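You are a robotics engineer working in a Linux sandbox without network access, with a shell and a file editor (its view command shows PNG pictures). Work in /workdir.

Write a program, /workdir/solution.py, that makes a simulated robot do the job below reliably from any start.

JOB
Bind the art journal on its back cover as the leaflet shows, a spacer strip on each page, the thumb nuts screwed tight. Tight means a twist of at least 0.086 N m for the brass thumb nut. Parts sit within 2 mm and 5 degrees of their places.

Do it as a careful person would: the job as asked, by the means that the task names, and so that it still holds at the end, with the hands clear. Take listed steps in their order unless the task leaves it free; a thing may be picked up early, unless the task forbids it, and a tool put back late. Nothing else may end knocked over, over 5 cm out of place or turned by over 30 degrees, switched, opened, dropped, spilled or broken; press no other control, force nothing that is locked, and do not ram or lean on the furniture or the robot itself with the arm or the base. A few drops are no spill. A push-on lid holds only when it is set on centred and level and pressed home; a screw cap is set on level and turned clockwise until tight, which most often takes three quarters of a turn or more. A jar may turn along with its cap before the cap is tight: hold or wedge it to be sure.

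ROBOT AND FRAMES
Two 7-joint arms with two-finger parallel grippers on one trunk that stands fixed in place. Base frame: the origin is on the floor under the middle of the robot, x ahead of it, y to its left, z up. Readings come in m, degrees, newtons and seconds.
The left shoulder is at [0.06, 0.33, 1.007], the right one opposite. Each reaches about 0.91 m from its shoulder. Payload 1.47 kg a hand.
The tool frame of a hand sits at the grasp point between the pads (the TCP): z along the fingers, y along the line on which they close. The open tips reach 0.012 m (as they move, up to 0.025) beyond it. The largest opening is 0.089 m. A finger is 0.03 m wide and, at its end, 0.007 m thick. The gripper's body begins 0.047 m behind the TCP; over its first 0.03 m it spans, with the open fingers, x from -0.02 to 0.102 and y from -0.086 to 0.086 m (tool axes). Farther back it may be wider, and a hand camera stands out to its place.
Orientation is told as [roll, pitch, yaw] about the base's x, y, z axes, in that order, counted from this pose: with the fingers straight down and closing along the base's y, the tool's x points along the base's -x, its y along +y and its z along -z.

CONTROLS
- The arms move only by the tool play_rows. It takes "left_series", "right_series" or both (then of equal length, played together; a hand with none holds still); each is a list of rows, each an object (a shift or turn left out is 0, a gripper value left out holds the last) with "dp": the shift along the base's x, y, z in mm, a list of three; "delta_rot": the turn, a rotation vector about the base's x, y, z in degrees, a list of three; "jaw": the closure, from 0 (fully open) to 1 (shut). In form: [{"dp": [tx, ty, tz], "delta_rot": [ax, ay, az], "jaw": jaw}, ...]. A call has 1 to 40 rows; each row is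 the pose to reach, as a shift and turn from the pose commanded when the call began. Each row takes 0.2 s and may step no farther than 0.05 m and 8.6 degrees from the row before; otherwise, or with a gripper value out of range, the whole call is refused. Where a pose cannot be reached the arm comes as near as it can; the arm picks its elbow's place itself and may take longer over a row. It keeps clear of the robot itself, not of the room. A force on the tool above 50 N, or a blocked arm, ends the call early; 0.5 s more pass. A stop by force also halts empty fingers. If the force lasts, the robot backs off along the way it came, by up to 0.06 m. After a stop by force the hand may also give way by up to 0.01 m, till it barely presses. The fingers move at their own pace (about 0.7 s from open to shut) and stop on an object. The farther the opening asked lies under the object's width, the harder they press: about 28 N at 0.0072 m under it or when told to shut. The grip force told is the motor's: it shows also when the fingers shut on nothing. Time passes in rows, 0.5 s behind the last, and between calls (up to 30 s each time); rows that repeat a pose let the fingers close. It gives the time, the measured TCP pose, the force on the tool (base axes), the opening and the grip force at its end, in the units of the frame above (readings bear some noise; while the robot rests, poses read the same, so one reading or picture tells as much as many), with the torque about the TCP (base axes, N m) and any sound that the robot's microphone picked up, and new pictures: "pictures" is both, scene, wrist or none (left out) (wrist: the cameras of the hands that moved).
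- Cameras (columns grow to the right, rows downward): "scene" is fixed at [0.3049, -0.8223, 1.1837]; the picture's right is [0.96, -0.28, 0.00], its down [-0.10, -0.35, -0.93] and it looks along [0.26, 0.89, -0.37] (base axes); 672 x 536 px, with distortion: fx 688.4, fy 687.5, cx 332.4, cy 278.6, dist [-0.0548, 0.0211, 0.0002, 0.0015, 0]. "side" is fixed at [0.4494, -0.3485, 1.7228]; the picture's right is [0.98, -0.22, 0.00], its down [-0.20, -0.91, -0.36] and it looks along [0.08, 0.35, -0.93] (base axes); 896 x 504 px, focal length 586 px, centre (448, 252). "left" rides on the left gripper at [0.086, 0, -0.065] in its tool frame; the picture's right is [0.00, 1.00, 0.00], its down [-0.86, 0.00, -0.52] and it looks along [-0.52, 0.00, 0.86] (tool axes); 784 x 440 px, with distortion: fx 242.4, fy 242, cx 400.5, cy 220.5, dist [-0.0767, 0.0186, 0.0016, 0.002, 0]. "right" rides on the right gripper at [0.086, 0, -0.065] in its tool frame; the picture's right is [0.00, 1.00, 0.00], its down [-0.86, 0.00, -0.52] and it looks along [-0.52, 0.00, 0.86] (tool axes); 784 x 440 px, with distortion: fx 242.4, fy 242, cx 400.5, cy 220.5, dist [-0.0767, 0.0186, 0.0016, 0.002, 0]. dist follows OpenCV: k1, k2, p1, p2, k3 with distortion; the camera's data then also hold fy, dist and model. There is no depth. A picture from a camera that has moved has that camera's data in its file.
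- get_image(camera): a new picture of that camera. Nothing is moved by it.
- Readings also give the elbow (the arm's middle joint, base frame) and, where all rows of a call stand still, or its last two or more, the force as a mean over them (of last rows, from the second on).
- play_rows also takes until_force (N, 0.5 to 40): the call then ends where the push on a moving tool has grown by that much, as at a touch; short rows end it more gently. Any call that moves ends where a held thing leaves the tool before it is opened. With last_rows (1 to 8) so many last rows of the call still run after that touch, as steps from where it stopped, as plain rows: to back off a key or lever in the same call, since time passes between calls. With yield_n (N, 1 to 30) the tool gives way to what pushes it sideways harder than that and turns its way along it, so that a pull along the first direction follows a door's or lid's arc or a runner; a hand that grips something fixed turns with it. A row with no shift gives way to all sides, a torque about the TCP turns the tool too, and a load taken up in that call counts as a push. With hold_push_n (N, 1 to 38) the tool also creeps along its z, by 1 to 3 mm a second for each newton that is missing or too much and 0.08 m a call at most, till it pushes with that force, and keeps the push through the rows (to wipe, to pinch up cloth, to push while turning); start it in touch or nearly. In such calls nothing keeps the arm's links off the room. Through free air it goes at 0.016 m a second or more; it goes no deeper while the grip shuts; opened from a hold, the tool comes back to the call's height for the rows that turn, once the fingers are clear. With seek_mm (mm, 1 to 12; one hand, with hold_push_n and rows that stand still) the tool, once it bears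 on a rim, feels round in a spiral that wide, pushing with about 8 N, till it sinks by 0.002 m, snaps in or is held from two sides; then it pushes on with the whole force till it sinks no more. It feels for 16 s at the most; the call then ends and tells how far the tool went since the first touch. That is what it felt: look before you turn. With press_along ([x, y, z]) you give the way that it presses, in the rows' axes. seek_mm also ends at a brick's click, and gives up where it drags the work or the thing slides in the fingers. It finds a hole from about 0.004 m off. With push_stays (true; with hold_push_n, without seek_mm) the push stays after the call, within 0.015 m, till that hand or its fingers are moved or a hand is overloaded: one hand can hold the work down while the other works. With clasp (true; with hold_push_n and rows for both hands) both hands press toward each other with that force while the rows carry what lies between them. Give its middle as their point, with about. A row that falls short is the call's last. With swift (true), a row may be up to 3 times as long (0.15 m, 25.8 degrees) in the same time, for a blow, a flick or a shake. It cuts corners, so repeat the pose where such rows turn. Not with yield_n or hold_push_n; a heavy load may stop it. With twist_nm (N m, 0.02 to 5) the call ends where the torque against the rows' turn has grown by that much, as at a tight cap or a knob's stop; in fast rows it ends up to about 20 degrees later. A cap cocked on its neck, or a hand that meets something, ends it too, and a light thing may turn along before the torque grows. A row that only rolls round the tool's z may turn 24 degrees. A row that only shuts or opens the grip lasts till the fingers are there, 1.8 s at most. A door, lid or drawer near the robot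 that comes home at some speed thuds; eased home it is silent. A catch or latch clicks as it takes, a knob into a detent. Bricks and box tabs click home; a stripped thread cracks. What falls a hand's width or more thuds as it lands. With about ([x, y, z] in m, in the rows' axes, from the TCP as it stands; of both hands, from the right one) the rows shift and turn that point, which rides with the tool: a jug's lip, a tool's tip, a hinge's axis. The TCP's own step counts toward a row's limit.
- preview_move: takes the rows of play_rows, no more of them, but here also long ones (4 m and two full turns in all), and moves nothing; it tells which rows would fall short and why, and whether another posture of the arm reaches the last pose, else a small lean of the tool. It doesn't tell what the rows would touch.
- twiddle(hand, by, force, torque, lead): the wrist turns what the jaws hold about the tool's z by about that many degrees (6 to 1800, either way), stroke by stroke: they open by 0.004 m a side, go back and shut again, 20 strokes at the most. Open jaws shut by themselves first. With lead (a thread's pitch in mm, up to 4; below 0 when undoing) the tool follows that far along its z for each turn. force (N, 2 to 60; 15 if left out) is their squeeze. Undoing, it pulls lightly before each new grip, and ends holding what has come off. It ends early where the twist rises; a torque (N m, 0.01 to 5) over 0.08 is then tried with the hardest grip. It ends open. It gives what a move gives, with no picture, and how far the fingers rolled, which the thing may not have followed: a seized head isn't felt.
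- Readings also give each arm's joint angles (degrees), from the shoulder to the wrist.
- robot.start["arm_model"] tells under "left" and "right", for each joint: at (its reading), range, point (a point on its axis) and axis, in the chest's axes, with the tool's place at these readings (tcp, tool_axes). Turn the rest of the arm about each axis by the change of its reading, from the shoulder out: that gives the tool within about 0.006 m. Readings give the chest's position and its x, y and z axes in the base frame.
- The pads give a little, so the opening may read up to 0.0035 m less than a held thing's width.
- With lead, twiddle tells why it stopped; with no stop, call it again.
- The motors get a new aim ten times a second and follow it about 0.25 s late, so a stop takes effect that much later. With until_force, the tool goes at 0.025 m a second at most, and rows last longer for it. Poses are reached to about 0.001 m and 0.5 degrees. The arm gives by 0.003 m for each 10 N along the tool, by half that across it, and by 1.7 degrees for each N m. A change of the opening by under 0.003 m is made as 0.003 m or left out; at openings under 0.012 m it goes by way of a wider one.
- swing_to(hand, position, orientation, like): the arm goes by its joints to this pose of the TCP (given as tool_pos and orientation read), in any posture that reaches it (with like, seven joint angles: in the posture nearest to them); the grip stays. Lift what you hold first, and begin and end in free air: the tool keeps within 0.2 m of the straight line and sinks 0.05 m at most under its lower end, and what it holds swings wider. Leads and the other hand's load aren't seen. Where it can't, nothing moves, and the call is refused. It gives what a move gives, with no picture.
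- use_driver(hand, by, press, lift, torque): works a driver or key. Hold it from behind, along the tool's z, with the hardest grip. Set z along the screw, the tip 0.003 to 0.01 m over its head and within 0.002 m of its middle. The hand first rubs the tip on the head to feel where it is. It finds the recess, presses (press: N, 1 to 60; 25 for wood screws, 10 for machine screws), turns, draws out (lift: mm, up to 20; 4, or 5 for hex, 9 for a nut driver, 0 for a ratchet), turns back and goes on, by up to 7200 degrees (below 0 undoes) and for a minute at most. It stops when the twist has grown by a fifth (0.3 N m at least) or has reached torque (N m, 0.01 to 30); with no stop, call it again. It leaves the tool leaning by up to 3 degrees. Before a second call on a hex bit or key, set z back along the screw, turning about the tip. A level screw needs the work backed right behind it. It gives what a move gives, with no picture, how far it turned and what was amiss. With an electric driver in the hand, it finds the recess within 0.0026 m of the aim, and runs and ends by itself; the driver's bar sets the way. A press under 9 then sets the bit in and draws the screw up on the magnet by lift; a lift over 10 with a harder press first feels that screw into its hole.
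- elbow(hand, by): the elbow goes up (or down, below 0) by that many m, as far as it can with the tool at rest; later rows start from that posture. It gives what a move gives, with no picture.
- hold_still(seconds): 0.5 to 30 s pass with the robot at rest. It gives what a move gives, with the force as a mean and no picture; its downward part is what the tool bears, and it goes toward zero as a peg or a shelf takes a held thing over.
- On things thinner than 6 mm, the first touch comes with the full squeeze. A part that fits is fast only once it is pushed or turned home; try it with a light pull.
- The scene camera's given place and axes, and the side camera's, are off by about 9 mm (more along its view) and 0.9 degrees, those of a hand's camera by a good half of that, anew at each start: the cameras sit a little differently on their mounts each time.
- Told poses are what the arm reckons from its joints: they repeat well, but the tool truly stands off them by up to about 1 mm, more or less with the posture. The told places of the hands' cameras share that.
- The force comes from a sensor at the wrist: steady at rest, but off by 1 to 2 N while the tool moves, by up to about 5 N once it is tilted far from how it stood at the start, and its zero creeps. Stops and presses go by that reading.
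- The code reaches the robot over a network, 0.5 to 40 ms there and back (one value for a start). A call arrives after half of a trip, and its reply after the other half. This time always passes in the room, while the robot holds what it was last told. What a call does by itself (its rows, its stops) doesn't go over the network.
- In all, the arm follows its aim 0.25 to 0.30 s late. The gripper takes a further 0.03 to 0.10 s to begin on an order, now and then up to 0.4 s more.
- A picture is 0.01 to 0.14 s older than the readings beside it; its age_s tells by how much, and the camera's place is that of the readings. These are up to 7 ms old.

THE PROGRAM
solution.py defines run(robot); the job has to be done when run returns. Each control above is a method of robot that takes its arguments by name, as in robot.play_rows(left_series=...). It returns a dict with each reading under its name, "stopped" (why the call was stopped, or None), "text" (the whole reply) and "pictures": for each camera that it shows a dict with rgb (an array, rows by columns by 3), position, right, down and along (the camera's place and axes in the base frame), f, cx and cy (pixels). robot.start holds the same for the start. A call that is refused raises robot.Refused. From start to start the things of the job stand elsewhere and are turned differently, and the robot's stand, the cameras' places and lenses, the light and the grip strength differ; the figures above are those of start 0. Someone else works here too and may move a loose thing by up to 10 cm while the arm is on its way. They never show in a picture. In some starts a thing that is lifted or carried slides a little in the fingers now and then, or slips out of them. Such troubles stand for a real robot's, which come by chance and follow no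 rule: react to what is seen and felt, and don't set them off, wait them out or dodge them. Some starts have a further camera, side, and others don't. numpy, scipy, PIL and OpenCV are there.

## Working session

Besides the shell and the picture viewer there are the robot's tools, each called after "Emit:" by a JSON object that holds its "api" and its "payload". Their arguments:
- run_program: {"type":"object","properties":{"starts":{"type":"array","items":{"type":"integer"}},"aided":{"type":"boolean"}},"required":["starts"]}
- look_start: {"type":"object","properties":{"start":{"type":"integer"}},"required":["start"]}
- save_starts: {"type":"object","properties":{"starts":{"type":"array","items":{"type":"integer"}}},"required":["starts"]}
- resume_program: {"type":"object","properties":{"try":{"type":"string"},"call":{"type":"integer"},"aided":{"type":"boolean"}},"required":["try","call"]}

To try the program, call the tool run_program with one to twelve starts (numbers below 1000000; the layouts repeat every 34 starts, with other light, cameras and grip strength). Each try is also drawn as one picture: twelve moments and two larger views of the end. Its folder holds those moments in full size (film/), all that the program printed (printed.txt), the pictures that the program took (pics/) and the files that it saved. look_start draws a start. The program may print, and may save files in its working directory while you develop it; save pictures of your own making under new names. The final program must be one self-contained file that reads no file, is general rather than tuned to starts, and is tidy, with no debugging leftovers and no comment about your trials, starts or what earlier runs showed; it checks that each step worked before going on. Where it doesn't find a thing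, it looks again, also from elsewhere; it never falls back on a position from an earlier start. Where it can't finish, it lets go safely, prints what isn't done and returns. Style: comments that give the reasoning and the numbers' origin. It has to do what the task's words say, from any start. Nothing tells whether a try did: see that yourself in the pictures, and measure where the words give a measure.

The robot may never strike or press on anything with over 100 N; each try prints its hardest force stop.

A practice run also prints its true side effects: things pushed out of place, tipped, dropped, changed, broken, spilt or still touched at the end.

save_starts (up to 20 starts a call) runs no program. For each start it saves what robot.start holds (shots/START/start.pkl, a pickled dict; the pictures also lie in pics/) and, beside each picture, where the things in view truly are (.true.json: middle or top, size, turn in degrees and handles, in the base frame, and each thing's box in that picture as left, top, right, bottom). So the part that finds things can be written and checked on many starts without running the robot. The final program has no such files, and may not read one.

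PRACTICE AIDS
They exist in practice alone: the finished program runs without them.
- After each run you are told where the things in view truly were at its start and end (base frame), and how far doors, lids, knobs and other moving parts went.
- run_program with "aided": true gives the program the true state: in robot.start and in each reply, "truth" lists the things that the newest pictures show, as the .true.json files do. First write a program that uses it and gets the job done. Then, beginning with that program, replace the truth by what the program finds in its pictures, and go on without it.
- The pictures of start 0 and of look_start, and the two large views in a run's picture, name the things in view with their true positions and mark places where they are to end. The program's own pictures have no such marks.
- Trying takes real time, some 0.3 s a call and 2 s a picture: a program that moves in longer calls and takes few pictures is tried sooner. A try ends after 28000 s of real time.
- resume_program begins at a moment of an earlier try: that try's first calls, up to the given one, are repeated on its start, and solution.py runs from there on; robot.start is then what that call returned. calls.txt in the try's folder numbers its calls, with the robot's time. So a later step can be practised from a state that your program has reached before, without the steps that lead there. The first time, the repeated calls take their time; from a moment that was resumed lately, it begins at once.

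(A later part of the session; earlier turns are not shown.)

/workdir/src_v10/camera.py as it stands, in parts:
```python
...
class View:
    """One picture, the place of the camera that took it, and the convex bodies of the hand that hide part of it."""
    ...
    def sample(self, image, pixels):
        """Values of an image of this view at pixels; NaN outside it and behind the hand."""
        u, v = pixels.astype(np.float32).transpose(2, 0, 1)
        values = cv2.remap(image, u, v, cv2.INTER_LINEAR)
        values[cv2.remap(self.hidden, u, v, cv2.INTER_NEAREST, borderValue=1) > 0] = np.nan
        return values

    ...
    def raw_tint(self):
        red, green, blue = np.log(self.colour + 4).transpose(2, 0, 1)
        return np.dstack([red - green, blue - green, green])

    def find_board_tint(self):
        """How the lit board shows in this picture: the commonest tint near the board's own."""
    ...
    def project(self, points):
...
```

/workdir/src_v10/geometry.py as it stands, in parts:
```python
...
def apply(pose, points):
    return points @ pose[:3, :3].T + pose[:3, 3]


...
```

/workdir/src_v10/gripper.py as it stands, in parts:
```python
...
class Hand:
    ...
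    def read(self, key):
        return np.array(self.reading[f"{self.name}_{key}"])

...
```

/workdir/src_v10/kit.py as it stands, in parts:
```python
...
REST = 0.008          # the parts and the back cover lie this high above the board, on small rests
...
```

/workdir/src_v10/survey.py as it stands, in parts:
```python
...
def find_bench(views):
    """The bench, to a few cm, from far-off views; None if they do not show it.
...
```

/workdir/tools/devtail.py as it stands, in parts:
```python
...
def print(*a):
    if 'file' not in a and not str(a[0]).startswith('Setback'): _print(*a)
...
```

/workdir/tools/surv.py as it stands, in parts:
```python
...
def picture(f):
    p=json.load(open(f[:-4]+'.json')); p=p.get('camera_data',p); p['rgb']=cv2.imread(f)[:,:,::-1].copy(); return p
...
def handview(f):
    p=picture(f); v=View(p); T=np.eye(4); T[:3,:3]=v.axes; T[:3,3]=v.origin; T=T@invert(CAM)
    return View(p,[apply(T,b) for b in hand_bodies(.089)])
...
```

View /workdir/view/m.png

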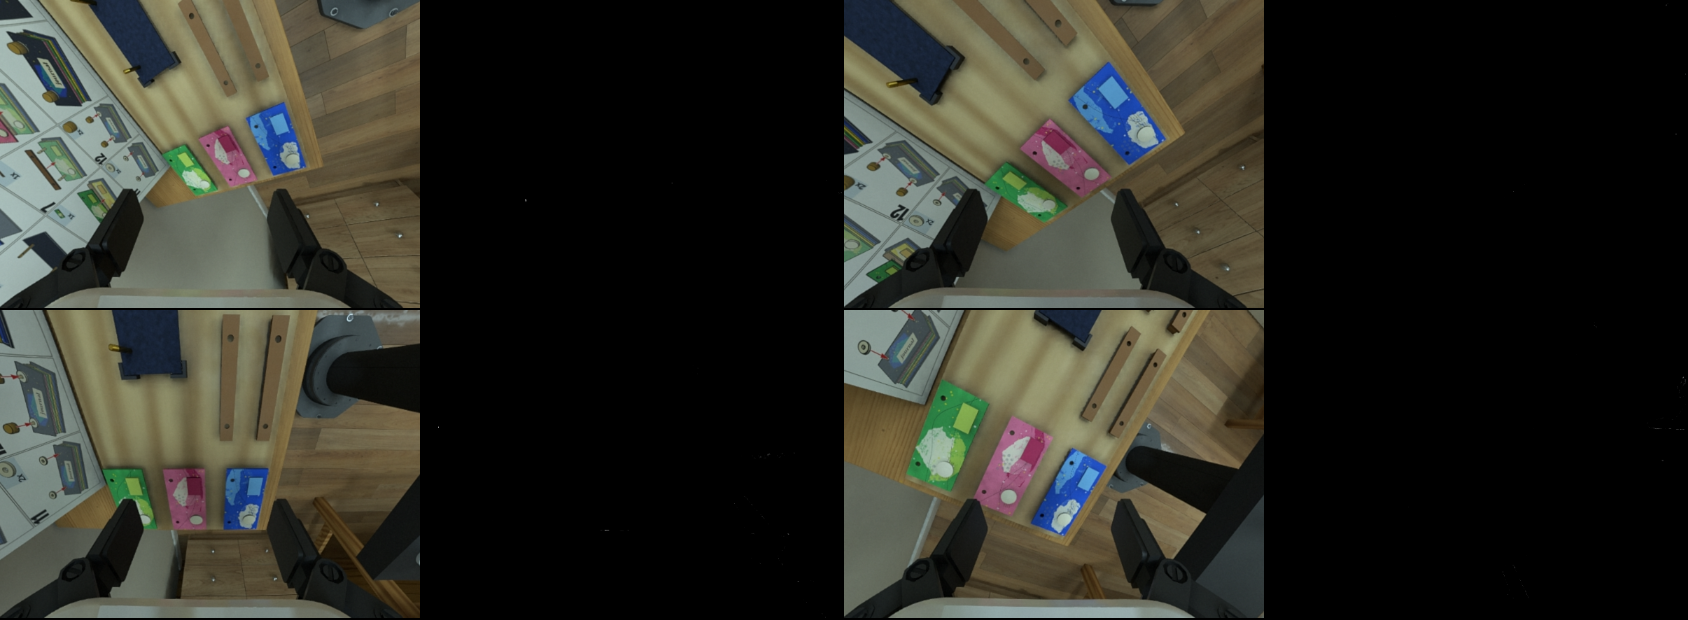

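```bash
cd /workdir; ls; cat tools/surv.py; cat /tmp/s1.py; cat /tmp/s2.py; cat src/camera.py
```

```text
final_v10.py
pics
runs
shots
solution.py
src
src_v1
src_v10
src_v2
src_v3
src_v4
src_v5
src_v6
src_v7
src_v8
src_v9
start0
tools
view
# replay the survey of a non-dev run from its pictures
exec(open('/workdir/tools/lib.py').read())
def picture(f):
    p=json.load(open(f[:-4]+'.json')); p=p.get('camera_data',p); p['rgb']=cv2.imread(f)[:,:,::-1].copy(); return p
CAM=np.eye(4); CAM[:3,3]=(.086,0,-.065); CAM[:3,:3]=Rot.from_matrix(np.transpose([(0,1,0),(-.857,0,-.515),(-.515,0,.857)])).as_matrix()
def handview(f):
    p=picture(f); v=View(p); T=np.eye(4); T[:3,:3]=v.axes; T[:3,3]=v.origin; T=T@invert(CAM)
    return View(p,[apply(T,b) for b in hand_bodies(.089)])
def survey_views(d,rounds=1):
    F=sorted(glob.glob(d+'/pics/*.png'),key=lambda f:int(os.path.basename(f).split('_')[0]))
    first=[handview(f) if f.endswith(('left.png','right.png')) else View(picture(f)) for f in F if os.path.basename(f).startswith('000')]
    later=[f for f in F if not os.path.basename(f).startswith('000')][:12*rounds]
    bench=find_bench(first); V=[]; S=[]
    for n in ('right','left'):
        vs=[handview(f) for f in later if f.endswith(n+'.png')]
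        c=calibrate(vs[:6]); 
        if c is None: print('no calibration',n); continue
        tint=np.median([v.find_board_tint() for v in vs[:6]],axis=0)
        for v in vs: v.remount(c[0]); v.board=tint
        V+=vs; S.append(c[1])
    return V,np.vstack(S),bench
exec(open('/workdir/tools/surv.py').read())
V,S,bench=survey_views('/workdir/runs/028_start939650',3)
print(bench[:3,3],len(S))
for vs in (V[:6]+V[18:24],V):
    job=Job.__new__(Job); print(job.take_stock(vs,S,bench),[(p.kind.name,(p.pose[:3,3]*1e3).round().tolist()) for p in job.loose])
    b=job.stack[0].pose@turn(Z,90)
    for drop in (REST,REST+BOARD):
        for sc,p in search(vs,NUT,b@shift(0,0,-drop)@turn(Z,-90),(.42,.25),cell=.002,count=4):
            print(drop,round(sc,2),p[:3,3]*1e3,round(mean_seen([v.share(GOLD,apply(p,circle(.005,.01))) for v in vs]),2))
P=shift(.523,-.415,.740)
ims=[]
for v in V[:18]:
    u=v.project(P[:3,3]+(0,0,.005)).round().astype(int)
    if 25<u[0]<759 and 25<u[1]<415:
        c=(slice(u[1]-25,u[1]+25),slice(u[0]-25,u[0]+25))
        ims.append(np.vstack([cv2.resize(x,None,fx=3,fy=3,interpolation=cv2.INTER_CUBIC) for x in (v.rgb[c][...,::-1],np.dstack([(255*v.likeness(NUT.tint)[c]).astype(np.uint8),(255*v.likeness(GOLD)[c]).astype(np.uint8),255*v.hidden[c]]))]))
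sheet(ims,7)
exec(open('/workdir/tools/surv.py').read())
V,S,bench=survey_views('/workdir/runs/028_start939650',1)
b=shift(.648,-.075,.7575)
print('board',V[0].board,V[6].board,[v.find_board_tint().round(2) for v in V])
for sc,p in search(V,STRIP,b@turn(Z,-90),(.42,.25),cell=.002,count=7): print(round(sc,2),p[:3,3]*1e3)
for i,v in enumerate(V):
    o=[]
    for x,y in ((.572,.001),(.528,.001),(.572,-.151),(.55,.001),(.6,.001)):
        pts=apply(shift(x,y,.759)@turn(Z,-90),outline(STRIP,-.005)); px=v.project(pts)[None]
        t=np.nanmedian(v.sample(v.tint,px)[0],axis=0); o.append(str(t.round(2))+'%.2f'%v.share(STRIP.tint,pts))
    print(i,' '.join(o))
ims=[]
for v in V[6:10]:
    ims+= [v.rgb[...,::-1][::1,100:700],(255*v.likeness(STRIP.tint)).astype(np.uint8)[:,100:700]]
sheet([cv2.resize(i,None,fx=.7,fy=.7) for i in ims],4)
# ---------------------------------------------------------------------------------------------
# The cameras. A told camera place is up to 10 mm off, and a hole has 0.5 mm of play on its post.
# ---------------------------------------------------------------------------------------------
BOARD_TINT = (0.23, -0.46, 5.0)   # the board's own tint, before a camera's cast and exposure


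def mean_seen(values):
    values = np.ravel(values)
    return np.nanmean(values) if np.isfinite(values).any() else np.nan


class View:
    """One picture, the place of the camera that took it, and the convex bodies of the hand that hide part of it."""

    def __init__(self, picture, bodies=(), mount=np.zeros(6), board=None):
        self.rgb = picture["rgb"]
        self.focal = np.array([picture["f"], picture.get("fy") or picture["f"]])
        self.centre = np.array([picture["cx"], picture["cy"]])
        self.dist = np.array(picture.get("dist") if picture.get("dist") is not None else np.zeros(5), float)
        self.origin = np.array(picture["position"], float)
        self.axes = Rot.from_matrix(np.transpose([picture[k] for k in ("right", "down", "along")])).as_matrix()
        self.bodies, self.board, self.alike = bodies, board, {}
        self.remount(mount)

    def remount(self, mount):
        """Correct the camera's pose by a shift and a rotation vector in its own axes."""
        self.origin = self.origin + self.axes @ mount[:3]
        self.axes = self.axes @ Rot.from_rotvec(mount[3:]).as_matrix()
        self.hide([])

    def hide(self, bodies):
        """Take no notice of what shows where these convex bodies are."""
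        self.bodies = [*self.bodies, *bodies]
        hidden = np.zeros(self.rgb.shape[:2], np.uint8)
        for corners in self.bodies:
            cv2.fillConvexPoly(hidden, cv2.convexHull(self.project(corners).round().astype(np.int32)), 1)
        self.hidden = cv2.dilate(hidden, np.ones((3, 3), np.uint8))

    def sample(self, image, pixels):
        """Values of an image of this view at pixels; NaN outside it and behind the hand."""
        u, v = pixels.astype(np.float32).transpose(2, 0, 1)
        values = cv2.remap(image, u, v, cv2.INTER_LINEAR)
        values[cv2.remap(self.hidden, u, v, cv2.INTER_NEAREST, borderValue=1) > 0] = np.nan
        return values

    @cached_property
    def colour(self):
        return cv2.GaussianBlur(self.rgb.astype(np.float32), (0, 0), 0.6)

    def raw_tint(self):
        red, green, blue = np.log(self.colour + 4).transpose(2, 0, 1)
        return np.dstack([red - green, blue - green, green])

    def find_board_tint(self):
        """How the lit board shows in this picture: the commonest tint near the board's own."""
        some, board = self.raw_tint()[::3, ::3].reshape(-1, 3), np.array(BOARD_TINT)
        for spread in (0.13, 0.08, 0.06):
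            alike = some[np.hypot(some[:, 0] - board[0], (some[:, 1] - board[1]) / 1.5) < spread]
            if len(alike) > 50:
                board = np.median(alike[alike[:, 2] >= np.percentile(alike[:, 2], 70)], axis=0)
        return board

    @cached_property
    def tint(self):
        """The tint against the board's. Shade is lit by the warm room, so it is redder and less blue; that is taken out."""
        tint = self.raw_tint() - (self.find_board_tint() if self.board is None else self.board)
        return (tint + tint[..., 2:].clip(-1.5, 0) * (0.07, -0.1, 0)).astype(np.float32)

    def likeness(self, bounds):
        """0 to 1 for each pixel: does its tint lie within these (softened) bounds?"""
        if bounds not in self.alike:
            alike = np.ones(self.hidden.shape, np.float32)
            for channel, (low, high) in zip(self.tint.transpose(2, 0, 1), bounds):
                for bound, inward in ((low, 1), (high, -1)):
                    soft = inward * (0.025 + 0.12 * abs(bound))
                    alike *= ramp(channel, bound - soft, bound + soft)
            if bounds in (NUT.tint, GOLD):   # the highlight on brass has the colour of the lamp
                alike[binary_fill_holes(alike > 0.5) & (self.tint[..., 2] > 0)] = 1.0
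            self.alike[bounds] = (255 * alike).astype(np.uint8)   # a dozen views keep a dozen of these each
        return self.alike[bounds] / np.float32(255)

    def share(self, bounds, points):
        """How much of what shows at these points has this tint; NaN if none of them shows."""
        return mean_seen(self.sample(self.likeness(bounds), self.project(points)[None]))

    def project(self, points):
        local = (points - self.origin) @ self.axes
        xy = np.clip(local[..., :2] / np.maximum(local[..., 2:], 1e-4), -4.0, 4.0)
        x, y = xy[..., 0], xy[..., 1]
        k1, k2, p1, p2, k3 = self.dist
        r2 = x * x + y * y
        gain = 1 + r2 * (k1 + r2 * (k2 + r2 * k3))
        return np.stack([x * gain + 2 * p1 * x * y + p2 * (r2 + 2 * x * x),
                         y * gain + 2 * p2 * x * y + p1 * (r2 + 2 * y * y)], -1) * self.focal + self.centre

    def rays(self, pixels):
        """Unit rays through pixels, in the camera's own axes."""
        flat = cv2.undistortPointsIter(((pixels - self.centre) / self.focal)[:, None], np.eye(3), self.dist,
                                       None, None, (cv2.TERM_CRITERIA_COUNT, 30, 0))[:, 0]
        return unit(np.c_[flat, np.ones(len(flat))])


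def calibrate(views):
    """Find how a hand camera really sits on its mount, from pictures of the still scene.

    Two rays to the same spot of texture must meet; the mount is chosen so that they do. Returns
    the mount's correction and the spots' places, or None if the pictures do not settle it.
    """
    sift = cv2.SIFT_create(contrastThreshold=0.015, enable_precise_upscale=True)
    features = []
    for view in views:
        spots, marks = sift.detectAndCompute(cv2.cvtColor(view.rgb, cv2.COLOR_RGB2GRAY), 1 - view.hidden)
        features.append((view.rays(np.array([s.pt for s in spots])), marks))
    pairs = [(i, j, features[i][0][best.queryIdx], features[j][0][best.trainIdx])
             for i in range(len(views)) for j in range(i)
             for best, second in cv2.BFMatcher().knnMatch(features[i][1], features[j][1], k=2)
             if best.distance < 0.7 * second.distance]
    first, second, ray1, ray2 = map(np.array, zip(*pairs))
    origins, axes = np.array([v.origin for v in views]), np.array([v.axes for v in views])

    def meet(mount):
        origin, frame = origins + axes @ mount[:3], axes @ Rot.from_rotvec(mount[3:]).as_matrix()
        a, b = np.einsum("nij,nj->ni", frame[first], ray1), np.einsum("nij,nj->ni", frame[second], ray2)
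        base, normal = origin[second] - origin[first], np.cross(a, b)
        sine = np.linalg.norm(normal, axis=1) + 1e-9
        far1, far2 = ((np.cross(base, r) * normal).sum(1) / sine ** 2 for r in (b, a))
        miss = (base * normal).sum(1) / sine / np.hypot(far1, far2) * views[0].focal[0]
        sound = (np.minimum(far1, far2) > 0.08) & (np.maximum(far1, far2) < 1.5) & (sine > 0.05)
        return miss, sound, origin[first] + a * far1[:, None]

    mount = np.zeros(6)
    for pixels in (6.0, 1.5, 0.5):
        miss, sound, _ = meet(mount)
        keep = sound & (abs(miss) < 3 * pixels)
        fit = least_squares(lambda m: meet(m)[0][keep], mount, loss="cauchy", f_scale=pixels, x_scale=0.002)
        mount = fit.x
    miss, sound, places = meet(mount)
    keep = sound & (abs(miss) < 0.7)
    doubt = 0.4 * np.sqrt(np.diag(np.linalg.pinv(fit.jac.T @ fit.jac)))   # for rays good to 0.4 pixels
    return (mount, places[keep]) if keep.sum() > 100 and doubt[:3].max() < 0.0006 else None
```

```bash
cd /workdir; cat src/survey.py; grep -n "board_tint" -r src
```

```text
# ---------------------------------------------------------------------------------------------
# Finding the things. `bench` is a level frame under the back cover's middle, x away from the robot.
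# ---------------------------------------------------------------------------------------------
def find_bench(views):
    """The bench, to a few cm, from far-off views; None if they do not show it.

    The four pages show in the same place in all views only on the plane in which they lie. The
    back cover is the plate on that plane that is navy all over; the front one bears a label.
    """
    def pages_at(height):   # looked for in all that the arms can reach in front of the robot
        shown, points = plan_view(views, [page.tint for page in PAGES], shift(0.65, 0, height), (0.40, 0.70), 0.006)
        scores = [cv2.blur(s, (11, 11)) for s in shown]
        return sum(s.max() for s in scores), [points.reshape(-1, 3)[s.argmax()] for s in scores]

    height = max(np.arange(0.60, 0.96, 0.02), key=lambda h: pages_at(h)[0])
    height = max(height + np.arange(-0.015, 0.016, 0.005), key=lambda h: pages_at(h)[0])
    pages, places = pages_at(height)
    middle = shift(np.mean(places, axis=0) - BLUE.thick * Z) @ turn(Z, -90)
    score, pose = search(views, BACK, middle, (0.30, 0.20), swing=45, cell=0.004)[0]
    return pose @ turn(Z, 90) if pages > 0 and score > 0.2 else None


def find_level(spots, bench):
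    """The height of the pages' undersides: most of the texture near the bench is the art on them."""
    heights = spots[(abs(apply(invert(bench), spots)) < (0.15, 0.35, 0.06)).all(axis=1), 2]
    alike = abs(heights - heights[:, None]) < 0.003
    return np.median(heights[alike[alike.sum(axis=1).argmax()]]) - BLUE.thick


def find_leaflet(spots, bench):
    """The middle of the leaflet's lower edge (x across it, y up it, z out of it), or None: most
    of the textured spots above and behind the board lie on its plane."""
    local = apply(invert(bench), spots)
    spots = spots[(local[:, 2] > 0.02) & (local[:, 0] > 0) & (np.linalg.norm(local, axis=1) < 0.5)]
    if len(spots) < 30:
        return None
    threes = spots[np.random.default_rng(0).integers(len(spots), size=(300, 3))]
    normals = np.cross(threes[:, 1] - threes[:, 0], threes[:, 2] - threes[:, 0])
    on = abs(spots @ normals.T - (threes[:, 0] * normals).sum(1)) < 0.003 * np.linalg.norm(normals, axis=1)
    spots = spots[on[:, on.sum(0).argmax()]]
    normal = np.linalg.svd(spots - spots.mean(0), full_matrices=False)[2][2]
    normal *= np.sign(normal[2])
    across = unit(np.cross(Z, normal))
    pose = shift(spots.mean(0))
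    pose[:3, :3] = np.transpose([across, np.cross(normal, across), normal])
    # Its margins are blank, so it is taken to stand as nearly behind the book as the print allows.
    printed, half = apply(invert(pose), spots)[:, 0], LEAFLET[0] / 2
    middle = np.clip((invert(pose) @ bench)[0, 3], np.percentile(printed, 99) - half, np.percentile(printed, 1) + half)
    return pose @ shift(middle, (bench[2, 3] - REST - pose[2, 3]) / pose[2, 1], 0)


def covers(kind, pose, point, margin=0.0):
    return (abs(apply(invert(pose), point)[:2]) < (kind.length / 2 + margin, kind.width / 2 + margin)).all()


def find_parts(views, kind, bench, others, drops):
    """All parts of a kind that lie flat, these `drops` under the height of the rests, as (score, pose),
    the best first. `others` are parts known to be there, whose art must not be mistaken for one."""
    least = {STRIP: 0.5, WASHER: 0.6, NUT: 0.5}.get(kind, 0.3)   # between a part's score and the best of the clutter
    found = [hit for drop in drops
             for hit in search(views, kind, bench @ shift(0, 0, -drop) @ turn(Z, -90), (0.42, 0.25), cell=0.002, count=12)]
    parts = []
    for score, pose in sorted(found, key=lambda hit: -hit[0]):
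        taken = [(part.kind, part.pose) for part in others] + [(kind, known) for _, known in parts]
        if score < least or any(covers(*known, pose[:3, 3], 0.004) for known in taken):
            continue
        top = apply(pose, circle(0.005, kind.thick))
        if kind is not NUT or mean_seen([view.share(GOLD, top) for view in views]) > 0.3:
            parts.append((score, pose))
    return parts


class Part:
    def __init__(self, kind, pose):
        self.kind, self.pose = kind, pose
        self.home = pose   # where it lay at first, on its rests
        self.lost = False  # if so, the pose is only where it was last known to be
        self.missed = []   # poses in which a hand failed to get hold of it
        self.aimed_at = []   # places toward which it was pushed
src/camera.py:54:    def find_board_tint(self):
src/camera.py:66:        tint = self.raw_tint() - (self.find_board_tint() if self.board is None else self.board)
src/gripper.py:71:        self.mount, self.board_tint = np.zeros(6), None
src/gripper.py:189:        return View(picture, bodies, self.mount, self.board_tint)
src/job.py:71:                    hand.board_tint = np.median([view.find_board_tint() for view in views[hand]], axis=0)
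src/job.py:74:                        view.board = hand.board_tint
```

```bash
cd /workdir; sed -n 1,150p src/job.py; cat src/kit.py; cat tools/lib.py; ls runs | tail -25
```

```text
# ---------------------------------------------------------------------------------------------
# The job.
# ---------------------------------------------------------------------------------------------
# Places from which the left hand looks over its half of the bench (the right one mirrors them):
# TCP from the bench's middle, bearing, lean. The wide spread of bearings settles the camera's mount.
LOOKOUTS = (((-0.07, 0.16, 0.17), -120, (0, -12)), ((-0.04, 0.20, 0.115), -135, (0, 0)),
            ((-0.06, 0.15, 0.115), -90, (0, 0)), ((-0.06, 0.23, 0.115), -60, (-18, 0)),
            ((-0.06, 0.20, 0.115), 0, (0, -18)), ((-0.06, 0.20, 0.115), 90, (0, 0)))
ASIDES = ((0, 0, 0), (-0.01, 0.09, 0.01), (-0.03, -0.08, 0.03))   # their shifts for a second and a third round
# Where a part is tried on the posts, in turn. A hole has 1.4 mm of play on a tip, and the aim is good to about 1 mm.
PECKS = 0.001 * np.array([(0, 0), (0, 2), (0, -2), (1.7, 1), (-1.7, -1), (1.7, -1), (-1.7, 1)])
# Twists in N m. The wrist's sensor wavers by some 0.03 while it turns, and the pads slip on a nut at 0.15 to 0.22.
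SNUG = 0.125   # shows that a nut has come down
TIGHT = 0.18   # the last turn: twice what is asked


class Setback(Exception):
    """Something did not come off; looking again may mend it."""


class Defeat(Exception):
    """The job cannot be finished."""


class Job:
    def __init__(self, robot):
        self.robot = robot
        self.hands = [Hand(robot, "right"), Hand(robot, "left")]
        self.hand = None      # the hand that is over the bench
        self.hold = None      # the pose, in its tool frame, of what it holds
        self.book_seen_by = None   # the hand that has measured the book since it was last touched
        self.room = None
        self.loose, self.stack = [], []

    # ----- Finding the things -----

    def first_look(self):
        pictures = self.robot.start["pictures"]
        views = [View(pictures[name]) for name in ("scene", "side") if name in pictures]
        views += [hand.view(pictures[hand.name]) for hand in self.hands]
        for hand in self.hands:
            hand.unfold()
        for bearing in (-90, -20, None):
            bench = find_bench(views)
            if bench is not None or bearing is None:
                return bench
            for hand in self.hands:
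                hand.move(hand_pose(hand.shoulder + (0.42, -0.12 * hand.side, 0.03), bearing * hand.side))
                views.append(hand.look())
                hand.move(hand.parking)

    def look_round(self, hand, middle, aside):
        self.call(hand)
        views = []
        for place, bearing, (roll, pitch) in LOOKOUTS:
            place = middle + np.multiply(np.add(place, aside), (1, hand.side, 1))
            hand.move(hand_pose(place, bearing * hand.side, (roll * hand.side, pitch, 0)), WIDEST)
            views.append(hand.look())
        return views

    def survey(self):
        bench = self.first_look()
        if bench is None:
            raise Defeat("the kit was not found")
        views, spots = {hand: [] for hand in self.hands}, {}
        for aside in ASIDES:
            for hand in self.hands:
                views[hand] += self.look_round(hand, bench[:3, 3], aside)
                if hand not in spots and (calibrated := calibrate(views[hand])):
                    hand.mount, spots[hand] = calibrated
                    hand.board_tint = np.median([view.find_board_tint() for view in views[hand]], axis=0)
                    for view in views[hand]:
                        view.remount(hand.mount)
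                        view.board = hand.board_tint
            if len(spots) == 2 and self.take_stock(sum(views.values(), []), np.vstack(list(spots.values())), bench):
                return
        raise Defeat("not all of the kit was found")

    def take_stock(self, views, spots, bench):
        plane = shift(*bench[:2, 3], find_level(spots, bench)) @ turn(Z, -90)
        score, pose = search(views, BACK, plane, (0.1, 0.1), swing=45, cell=0.002)[0]
        pose = level(fit_outline(views, BACK, pose, (0.003, 0.003, 0.0005, 0.1, 0.1, 2)).pose)
        back, bench = Part(BACK, spine_side(views, BACK, pose)), pose @ turn(Z, 90)
        leaflet = find_leaflet(spots, bench)
        self.stack, self.loose = [back], []
        for kind in dict.fromkeys(STEPS):
            drops = (REST, REST + BOARD) if kind is NUT else (0.0,)
            found = find_parts(views, kind, bench, self.stack + self.loose, drops)[:STEPS.count(kind)]
            self.loose += [Part(kind, self.refined(views, kind, pose)) for _, pose in found]
        if score < 0.3 or leaflet is None or len(self.loose) < len(STEPS):
            return False
        self.room = Room(views, bench, leaflet)
        return True

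    @staticmethod
    def refined(views, kind, pose):
        """A found part's pose, measured in the nearest views that show it, and which way round it lies."""
        showing = [view for view in views if view.share(kind.tint, apply(pose, outline(kind, -0.003))) > 0.2]
        near = sorted(showing or views, key=lambda view: np.linalg.norm(view.origin - pose[:3, 3]))[:4]
        fit = fit_outline(near, kind, pose, (0.004, 0.004, 0.004, 0.1, 0.1, 2))
        pose = level(fit.pose) if is_sure(fit) else pose
        return dome_up(near, pose) if kind is NUT else spine_side(views, kind, pose)

    def others(self, part):
        return [other for other in self.stack + self.loose if other is not part]

    def look_at(self, point, bearing, height):
        """A view of a place, from as nearly above it as the arm at work can get."""
        hand = self.hand
        easy = apply(self.room.bench, np.array([-0.12, 0.15 * hand.side, height]))
        poses = [hand_pose(place, bearing) for place in np.linspace((*point[:2], easy[2]), easy, 30)]
        self.travel(next((pose for pose in poses if np.isfinite(strain(hand, pose, self.room, WIDEST))), poses[-1]), WIDEST)
        return hand.look()

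    def call_to(self, point):
        """Have a hand at work that gets to this place: the one on its side, unless it lies near the middle."""
        across = apply(invert(self.room.bench), point)[1]
        self.call(self.hand if self.hand and across * self.hand.side > -0.06 else self.hands[int(across > 0)])

    def look_about(self, point):
        """Views of a place from three sides."""
        self.call_to(point)
        return [self.look_at(point, bearing, 0.09) for bearing in np.copysign(90, self.hand.bearing) * np.array([1, 0, -1])]

    def find(self, part):
        """Look for a lost part where it was last known to be, then three times all over the bench, then there again."""
        kind, bench = part.kind, self.room.bench
        twins = [other for other in self.others(part) if other.kind is kind and (kind.round or other in self.loose)]
        for aside in (None, *ASIDES, None):
            places = [part.pose]
            if aside is not None:
                views = sum((self.look_round(hand, bench[:3, 3], aside) for hand in self.hands), [])
                places = [pose for _, pose in find_parts(views, kind, bench, twins, (0.0, REST, REST + BOARD))[:2]]
            for place in places:
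                views = self.look_about(place[:3, 3])
                for view in views:
                    view.hide([apply(twin.pose, body_of(kind)) for twin in twins])
                pose = see_astray(views, kind, shift(*place[:2, 3], self.room.level) @ turn(Z, azimuth(part.pose[:3, 0])))
                if pose is not None:
                    part.missed = part.missed if distance(pose, part.pose) < 0.02 else []
                    part.pose, part.lost = spine_side(views, kind, pose), False
                    return
        raise Defeat(f"the {kind.name} cannot be found")

    def locate(self, part, views):
        """Measure a loose part in close views, before it is taken."""
        pose = see_near(views, part.kind, part.pose)
        if pose is None:
            part.lost = True
            raise Setback(f"the {part.kind.name} is not where it was")
# ---------------------------------------------------------------------------------------------
# The kit. Sizes are the parts' own, in m. A part's frame sits at the middle of its underside,
# x along its length, y toward the spine, z up; `spine` is how far its holes lie off the middle.
# A tint is (log red/green, log blue/green, log green) against the pale board in the same picture,
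# which cancels light and colour cast; the bounds are drawn halfway to the next colour on the table.
# ---------------------------------------------------------------------------------------------
Kind = namedtuple("Kind", "name length width thick spine tint round")
BACK = Kind("back cover", 0.126, 0.058, 0.003, 0.019, ((-0.52, -0.21), (0.5, 1.05), (-4, -0.7)), False)
FRONT = BACK._replace(name="front cover")
BLUE = Kind("blue page", 0.120, 0.055, 0.0023, 0.0185, ((-3, -0.5), (0.42, 3), (-3, 1)), False)
YELLOW = BLUE._replace(name="yellow page", tint=((-0.25, 0.28), (-6, -0.55), (-1.6, 1)))
GREEN = BLUE._replace(name="green page", tint=((-3, -0.25), (-0.9, -0.05), (-3, 1)))
PINK = BLUE._replace(name="pink page", tint=((0.2, 3), (0.33, 3), (-3, 1)))
STRIP = Kind("spacer strip", 0.120, 0.015, 0.003, 0.0, ((0.075, 0.25), (-0.09, 0.13), (-2.2, -0.15)), False)
WASHER = Kind("washer", 0.019, 0.019, 0.003, 0.0, ((-0.28, -0.055), (0.11, 0.45), (-1.3, 1)), True)
NUT = Kind("thumb nut", 0.018, 0.018, 0.010, 0.0, ((-0.25, 0.8), (-3, -0.3), (-3, 1)), True)
PAGES = (BLUE, YELLOW, GREEN, PINK)
GOLD = ((-0.22, 0.18), (-3, -0.3), (-3, 1))    # a nut's top; its wall mirrors the reddish wood
PALE = ((-0.08, 0.065), (-0.11, 0.12), (-1.2, 0.4))   # the boards, as against the orange table

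# The leaflet's steps 2 to 12, from the back cover up.
STEPS = (BLUE, STRIP, YELLOW, STRIP, GREEN, STRIP, PINK, STRIP, FRONT, WASHER, WASHER, NUT, NUT)

HOLE = 0.006          # the holes' diameter; the posts are 5 mm thick and 3.2 mm at the tip
POSTS = (-0.042, 0.042)
POST_TOP = 0.038      # above the back cover's underside
SHOULDER = 0.0295     # here the thin threaded tip ends in a flat step
CHAMFER = 0.00045     # on a washer's rim
NUT_SINKS = 0.003     # a nut slips this far over the tip before its thread begins
PITCH = 0.0008
ART = 0.003           # the collage on a page and the dome on a nut stand this much higher at most
REST = 0.008          # the parts and the back cover lie this high above the board, on small rests
BOARD = 0.009         # the board's thickness
LEAFLET = (0.420, 0.297)   # A3
import pickle,sys,time,glob,os,json
for f in ('head','geometry','kit','gripper','camera','vision','survey','room','plan','job'):
    if os.path.exists(f'/workdir/src/{f}.py'): exec(compile(open(f'/workdir/src/{f}.py').read(),f'/workdir/src/{f}.py','exec'))
np.set_printoptions(suppress=True,linewidth=200,precision=3)
STARTS=[0,5,8,11,17,19,22,23,29,31]
KINDS={'blue page':BLUE,'yellow page':YELLOW,'green page':GREEN,'pink page':PINK,'spacer strip':STRIP,'front cover':FRONT,'back cover':BACK,'cream washer':WASHER,'brass thumb nut':NUT}
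def load(s):
    L=pickle.load(open(f'/workdir/runs/008_start{s}/log.pkl','rb'))
    return L[0],L[1:]
def toolpose(st,n):
    T=shift(st[n+'_tool_pos']);T[:3,:3]=Rot.from_euler('xyz',st[n+'_orientation'],degrees=True).as_matrix()@np.diag([-1.,1,-1]);return T
def mkview(p,mount,st=None,n=None):
    st=st or p['state'];n=n or p['cam'];v=View(p)
    if n in('left','right'):
        v.tool=toolpose(st,n);v.bodies=[apply(v.tool,b) for b in hand_bodies(st[n+'_gripper_width'])];v.remount(np.zeros(6) if mount is None else mount)
    v.state=st;v.cam=n;return v
def mounts(): return pickle.load(open('/workdir/view/mounts.pkl','rb'))
def views(s,n=None):
    info,P=load(s);M=mounts()
    return info,[mkview(p,M[s,p['cam']][0]) for p in P if not n or p['cam']==n]
def truth(s):
    th={}
    for f in glob.glob(f'/workdir/shots/{s%34}/pics/*.true.json'):
        for t in json.load(open(f))['things']: th[(t['name'],tuple(t['centre']))]=t
    return list(th.values())
def tpose(t): return shift(*t['centre'][:2],t['foot_top_z'][0])@turn(Z,t['yaw'])
def draw(v,items,scale=2,pad=25,gamma=.7):
    im=cv2.resize((255*(v.rgb[:,:,::-1]/255.)**gamma).astype(np.uint8),None,fx=scale,fy=scale,interpolation=cv2.INTER_CUBIC);allp=[]
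    for kind,pose,col in items:
        uv=(v.project(apply(pose,edges_of(kind,pose,v,kind is WASHER)[0]))+.5)*scale-.5;allp.append(uv)
        for q in uv[::1 if not kind.round else 2].round().astype(int):
            if 0<=q[0]<im.shape[1] and 0<=q[1]<im.shape[0]: im[q[1],q[0]]=col;im[q[1],max(q[0]-1,0)]=col
    if pad is None: return im
    uv=np.vstack(allp);a=np.maximum(uv.min(0)-pad*scale,0).astype(int);b=(uv.max(0)+pad*scale).astype(int)
    return im[a[1]:b[1],a[0]:b[0]]
def sheet(ims,cols,out='/workdir/view/m.png'):
    ims=[i if i.ndim==3 else cv2.cvtColor(i,cv2.COLOR_GRAY2BGR) for i in ims]
    h=max(i.shape[0] for i in ims)+2;w=max(i.shape[1] for i in ims)+2;M=np.zeros(((len(ims)+cols-1)//cols*h,cols*w,3),np.uint8)
    for k,i in enumerate(ims): M[k//cols*h:k//cols*h+i.shape[0],k%cols*w:k%cols*w+i.shape[1]]=i
    cv2.imwrite(out,M)
026_start10
026_start14
026_start24
026_start45
026_start5
026_start57
026_start9
027_start288003
027_start402850
027_start697385
027_start729823
027_start772619
027_start827702
027_start829820
027_start889305
027_start940920
028_start178150
028_start280870
028_start35725
028_start522165
028_start593933
028_start61199
028_start726442
028_start867912
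028_start939650
```

```bash
cd /workdir; cat src/room.py | head -80; grep -n "def plan_view" -A25 src/vision.py; cat > /tmp/t1.py <<'E'
exec(open('/workdir/tools/surv.py').read())
import multiprocessing as mp
def one(d):
    F=sorted(glob.glob(d+'/pics/*.png'),key=lambda f:int(os.path.basename(f).split('_')[0]))
    first=[handview(f) if f.endswith(('left.png','right.png')) else View(picture(f)) for f in F if os.path.basename(f).startswith('000')]
    later=[f for f in F if not os.path.basename(f).startswith('000')][:12]
    bench=find_bench(first); out=''
    if bench is None: return d+' no bench'
    pts=apply(bench,np.stack(np.meshgrid(np.arange(-.11,.08,.004),np.arange(-.27,.27,.004),[-REST]),-1).reshape(-1,3))
    for n in ('right','left'):
        vs=[handview(f) for f in later if f.endswith(n+'.png')]
        old=np.median([v.find_board_tint() for v in vs[:6]],axis=0)
        s=np.vstack([v.sample(v.raw_tint(),v.project(pts)[None])[0] for v in vs]); s=s[np.isfinite(s).all(1)]
        H,xe,ye=np.histogram2d(s[:,0],s[:,1],bins=(np.arange(-1,1,.01),np.arange(-1.5,1,.015)))
        H=cv2.GaussianBlur(H,(0,0),1.5); i,j=np.unravel_index(H.argmax(),H.shape)
        out+=f'{d[-12:]} {n:5} old {old} median {np.median(s,0)} mode {xe[i]+.005:.3f} {ye[j]+.0075:.3f} share {np.mean(np.hypot(s[:,0]-xe[i],(s[:,1]-ye[j])/1.5)<.05):.2f}\n'
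    return out
with mp.Pool(4) as p:
    for o in p.imap(one,sorted(glob.glob('/workdir/runs/02[78]_*'))): print(o,end='')
E
nproc; time python3 /tmp/t1.py
```

```text
# ---------------------------------------------------------------------------------------------
# What the hands must keep clear of.
# ---------------------------------------------------------------------------------------------
def body_of(kind):
    """The corners of the space that a part takes up, in its own frame."""
    return corners_of(kind.length, kind.width, kind.thick + (ART if kind is NUT else 0), kind.round)


def bodies_of(part):
    """The convex bodies of a part where it lies. Every page bears the same collage: a round button
    and a tab, in these places and sizes, with room for a finger between them."""
    collage = [corners_of(*size, part.kind.thick + ART, size[0] == size[1]) + (x, -0.012, 0)
               for x, size in ((-0.0336, (0.020, 0.020)), (0.0336, (0.030, 0.018))) if part.kind in PAGES]
    return [apply(part.pose, body) for body in [body_of(part.kind)] + collage]


def fixtures_of(part):
    """The bodies that stay where a part lay: the rests under it, or the back cover's brackets and posts."""
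    if part.kind is BACK:
        posts = [corners_of(HOLE, HOLE, POST_TOP, True) + (x, BACK.spine, 0) for x in POSTS]
        brackets = [corners_of(*size, BACK.thick) + np.multiply(place, (*corner, 0)) for corner in product((-1, 1), repeat=2)
                    for size, place in (((0.018, 0.004), (0.059, 0.032, 0)), ((0.004, 0.018), (0.066, 0.025, 0)))]
        return [apply(part.pose, body) for body in posts + brackets]
    if part.kind is NUT:
        return []
    if part.kind is WASHER:   # a pedestal with a pin through the hole
        return [apply(part.home, corners_of(0.012, 0.012, WASHER.thick, True))]
    apart, length, width = (0.054, 0.010, 0.011) if part.kind is STRIP else (0.0305, 0.008, 0.030)
    return [apply(part.home, corners_of(length, width, 0) + (x, 0, 0)) for x in (-apart, apart)]


class Room:
    """A map of heights round the bench, the leaflet that leans behind it, and the wall behind that."""
    HALF, CELL = np.array([0.40, 0.60]), 0.001

    def __init__(self, views, bench, leaflet):
        self.bench, self.leaflet = bench, leaflet
        self.level = bench[2, 3]
        # The leaflet's top comes no nearer to the wall than this, so the wall is taken to begin there.
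        self.wall = (invert(bench) @ leaflet @ shift(0, LEAFLET[1], 0))[0, 3] + 0.04
        (pale,), _ = plan_view(views, [PALE], bench @ shift(0, 0, -REST), self.HALF, 2 * self.CELL)
        pale = cv2.morphologyEx(cv2.resize(pale, None, fx=2, fy=2), cv2.MORPH_OPEN, np.ones((9, 9), np.uint8))
        self.ground = np.where(pale < 0, self.level - REST - BOARD, self.level - REST).astype(np.float32)
        for outline in cv2.findContours((pale > 0).astype(np.uint8), cv2.RETR_EXTERNAL, cv2.CHAIN_APPROX_SIMPLE)[0]:
            board = cv2.boxPoints(cv2.minAreaRect(outline))   # a board goes on under the parts that hide it
            cv2.fillConvexPoly(self.ground, board.round().astype(np.int32), self.level - REST)

    def cells(self, points):
        cells = np.round((apply(invert(self.bench), points)[:, :2] + self.HALF) / self.CELL)
        return np.clip(cells, 0, 2 * self.HALF / self.CELL).astype(np.int32)

    def heights(self, parts, without, margin):
        """The map with the parts and fixtures on it, all grown sideways by a margin."""
        bodies = [body for part in parts if part is not without for body in bodies_of(part)]
        heights = self.ground.copy()
        for body in sorted(bodies + [b for part in parts for b in fixtures_of(part)], key=lambda b: b[:, 2].max()):
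            cv2.fillConvexPoly(heights, cv2.convexHull(self.cells(body)), float(body[:, 2].max()))
        return cv2.dilate(heights, cv2.getStructuringElement(cv2.MORPH_ELLIPSE, [2 * round(margin / self.CELL) + 1] * 2))

    def above(self, heights, points):
        """How high each point is above the map."""
        return points[:, 2] - heights[tuple(self.cells(points).T[::-1])]

    def sideroom(self, points):
        """How far the points stay from the wall and from the leaflet, which has its stand behind it."""
        across, up, out = apply(invert(self.leaflet), points).T
        leaflet = np.max([abs(across) - LEAFLET[0] / 2, up - LEAFLET[1], out], axis=0)
        return min(leaflet.min(), self.wall - apply(invert(self.bench), points)[:, 0].max())

    def cruising(self, pose, points, load=None):
        """The pose, raised until these points of the tool pass over the posts with nuts on them. A round part
        could turn over or roll off if it fell from there, so away from the book it is carried just above the rests."""
        points = apply(pose, points)
        if not (load and load.round):
            return shift(0, 0, max(0.0, self.level + POST_TOP + 0.017 - points[:, 2].min())) @ pose
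        apart = (abs(apply(invert(self.bench), points)[:, :2]) - (BACK.width / 2, BACK.length / 2)).max(axis=1)
        floor = self.level + 0.012 + (POST_TOP + 0.005) * ramp(apart, 0.055, 0.015)
        return shift(0, 0, (floor - points[:, 2]).max()) @ pose

    def way(self, hand, goal, points, load):
7:def plan_view(views, tints, plane, half, cell):
8-    """Lay the views over one another on a plane. For each tint: +1 where it shows, -1 where not, 0 unseen."""
9-    xs, ys = (np.arange(-int(h / cell), int(h / cell) + 1) * cell for h in half)
10-    points = apply(plane, np.dstack([*np.meshgrid(xs, ys), np.zeros((len(ys), len(xs)))]))
11-    total, weights = np.zeros((len(tints), len(ys), len(xs)), np.float32), 1e-9
12-    for view in views:
13-        pixels, sight = view.project(points), view.origin - points
14-        shown = np.array([view.sample(view.likeness(tint), pixels) for tint in tints])
15-        # A view counts by the pixels that it spends on a cell.
16-        weight = ~np.isnan(shown[0]) * view.focal[0] ** 2 * abs(sight @ plane[:3, 2]) / np.linalg.norm(sight, axis=2) ** 3
17-        total += (2 * np.nan_to_num(shown) - 1) * weight
18-        weights = weights + weight
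19-    return (total / weights).astype(np.float32), points
20-
21-
22-def stencil(kind, degrees, cell):
23-    """Weights that sum to +1/2 over a part's outline and to -1/2 over a band around it."""
24-    band = max(0.004, 2 * cell)
25-    gap = kind.thick / 4   # seen at a slant, a thick part covers more than its footprint
26-    steps = int((np.hypot(kind.length, kind.width) / 2 + 2 * band) / cell)
27-    x, y = np.meshgrid(*[np.arange(-steps, steps + 1) * cell] * 2)
28-    if kind.round:
29-        outside = np.hypot(x, y) - kind.width / 2
30-    else:
31-        c, s = np.cos(np.radians(degrees)), np.sin(np.radians(degrees))
32-        outside = np.maximum(abs(c * x + s * y) - kind.length / 2, abs(c * y - s * x) - kind.width / 2)
2
_start288003 right old [ 0.219 -0.385  5.124] median [ 0.234 -0.408  4.894] mode 0.225 -0.398 share 0.46
_start288003 left  old [ 0.217 -0.358  5.134] median [ 0.232 -0.364  4.963] mode 0.225 -0.368 share 0.50
_start402850 right old [ 0.239 -0.449  4.882] median [ 0.262 -0.466  4.671] mode 0.275 -0.473 share 0.55
_start402850 left  old [ 0.251 -0.454  4.982] median [ 0.271 -0.456  4.821] mode 0.265 -0.458 share 0.51
_start697385 right old [ 0.248 -0.421  5.182] median [ 0.26  -0.441  5.007] mode 0.265 -0.443 share 0.57
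_start697385 left  old [ 0.225 -0.403  5.116] median [ 0.238 -0.398  4.925] mode 0.235 -0.413 share 0.44
_start729823 right old [ 0.256 -0.443  5.068] median [ 0.269 -0.463  4.891] mode 0.265 -0.458 share 0.52
_start729823 left  old [ 0.208 -0.405  5.252] median [ 0.219 -0.405  5.085] mode 0.215 -0.413 share 0.50
_start772619 right old [ 0.217 -0.422  5.194] median [ 0.237 -0.446  4.968] mode 0.235 -0.443 share 0.55
_start772619 left  old [ 0.225 -0.405  5.238] median [ 0.246 -0.403  5.012] mode 0.235 -0.413 share 0.44
_start827702 right old [ 0.175 -0.391  5.07 ] median [ 0.193 -0.401  4.937] mode 0.195 -0.398 share 0.58
_start827702 left  old [ 0.23  -0.409  5.145] median [ 0.243 -0.411  4.973] mode 0.235 -0.413 share 0.47
_start829820 right old [ 0.205 -0.339  5.159] median [ 0.214 -0.358  4.959] mode 0.215 -0.353 share 0.54
_start829820 left  old [ 0.212 -0.356  5.145] median [ 0.222 -0.356  5.003] mode 0.215 -0.353 share 0.49
_start889305 right old [ 0.231 -0.397  5.095] median [ 0.239 -0.417  4.957] mode 0.245 -0.413 share 0.57
_start889305 left  old [ 0.166 -0.344  5.119] median [ 0.175 -0.349  4.98 ] mode 0.175 -0.353 share 0.54
_start940920 right old [ 0.261 -0.435  4.997] median [ 0.282 -0.447  4.825] mode 0.275 -0.443 share 0.49
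_start940920 left  old [ 0.236 -0.413  4.988] median [ 0.256 -0.412  4.793] mode 0.245 -0.413 share 0.40
_start178150 right old [ 0.196 -0.443  4.997] median [ 0.217 -0.454  4.815] mode 0.225 -0.458 share 0.57
_start178150 left  old [ 0.212 -0.427  4.981] median [ 0.233 -0.423  4.782] mode 0.225 -0.428 share 0.47
_start280870 right old [ 0.205 -0.392  5.175] median [ 0.223 -0.403  4.978] mode 0.215 -0.398 share 0.51
_start280870 left  old [ 0.234 -0.408  5.113] median [ 0.247 -0.411  4.945] mode 0.245 -0.413 share 0.50
8_start35725 right old [ 0.232 -0.47   5.029] median [ 0.252 -0.479  4.886] mode 0.265 -0.488 share 0.58
8_start35725 left  old [ 0.211 -0.425  5.042] median [ 0.226 -0.423  4.836] mode 0.215 -0.428 share 0.42
_start522165 right old [ 0.19  -0.389  5.027] median [ 0.206 -0.404  4.853] mode 0.205 -0.398 share 0.54
_start522165 left  old [ 0.211 -0.417  5.102] median [ 0.223 -0.418  4.927] mode 0.215 -0.413 share 0.46
_start593933 right old [ 0.257 -0.457  4.811] median [ 0.272 -0.468  4.616] mode 0.285 -0.473 share 0.51
_start593933 left  old [ 0.22  -0.435  4.995] median [ 0.239 -0.441  4.808] mode 0.225 -0.443 share 0.48
8_start61199 right old [ 0.245 -0.438  4.875] median [ 0.27  -0.451  4.676] mode 0.285 -0.458 share 0.57
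8_start61199 left  old [ 0.219 -0.406  5.069] median [ 0.236 -0.4    4.875] mode 0.225 -0.398 share 0.45
_start726442 right old [ 0.207 -0.368  5.142] median [ 0.223 -0.386  4.944] mode 0.225 -0.383 share 0.56
_start726442 left  old [ 0.22  -0.377  5.233] median [ 0.233 -0.376  5.036] mode 0.225 -0.383 share 0.48
_start867912 right old [ 0.203 -0.396  4.997] median [ 0.213 -0.413  4.86 ] mode 0.215 -0.413 share 0.55
_start867912 left  old [ 0.202 -0.375  5.204] median [ 0.215 -0.382  5.04 ] mode 0.205 -0.383 share 0.46
_start939650 right old [ 0.221 -0.378  4.934] median [ 0.239 -0.389  4.795] mode 0.255 -0.398 share 0.59
_start939650 left  old [ 0.135 -0.351  4.646] median [ 0.021 -0.297  4.819] mode 0.015 -0.293 share 0.49
real	0m8.807s
user	0m16.083s
sys	0m0.659s
```

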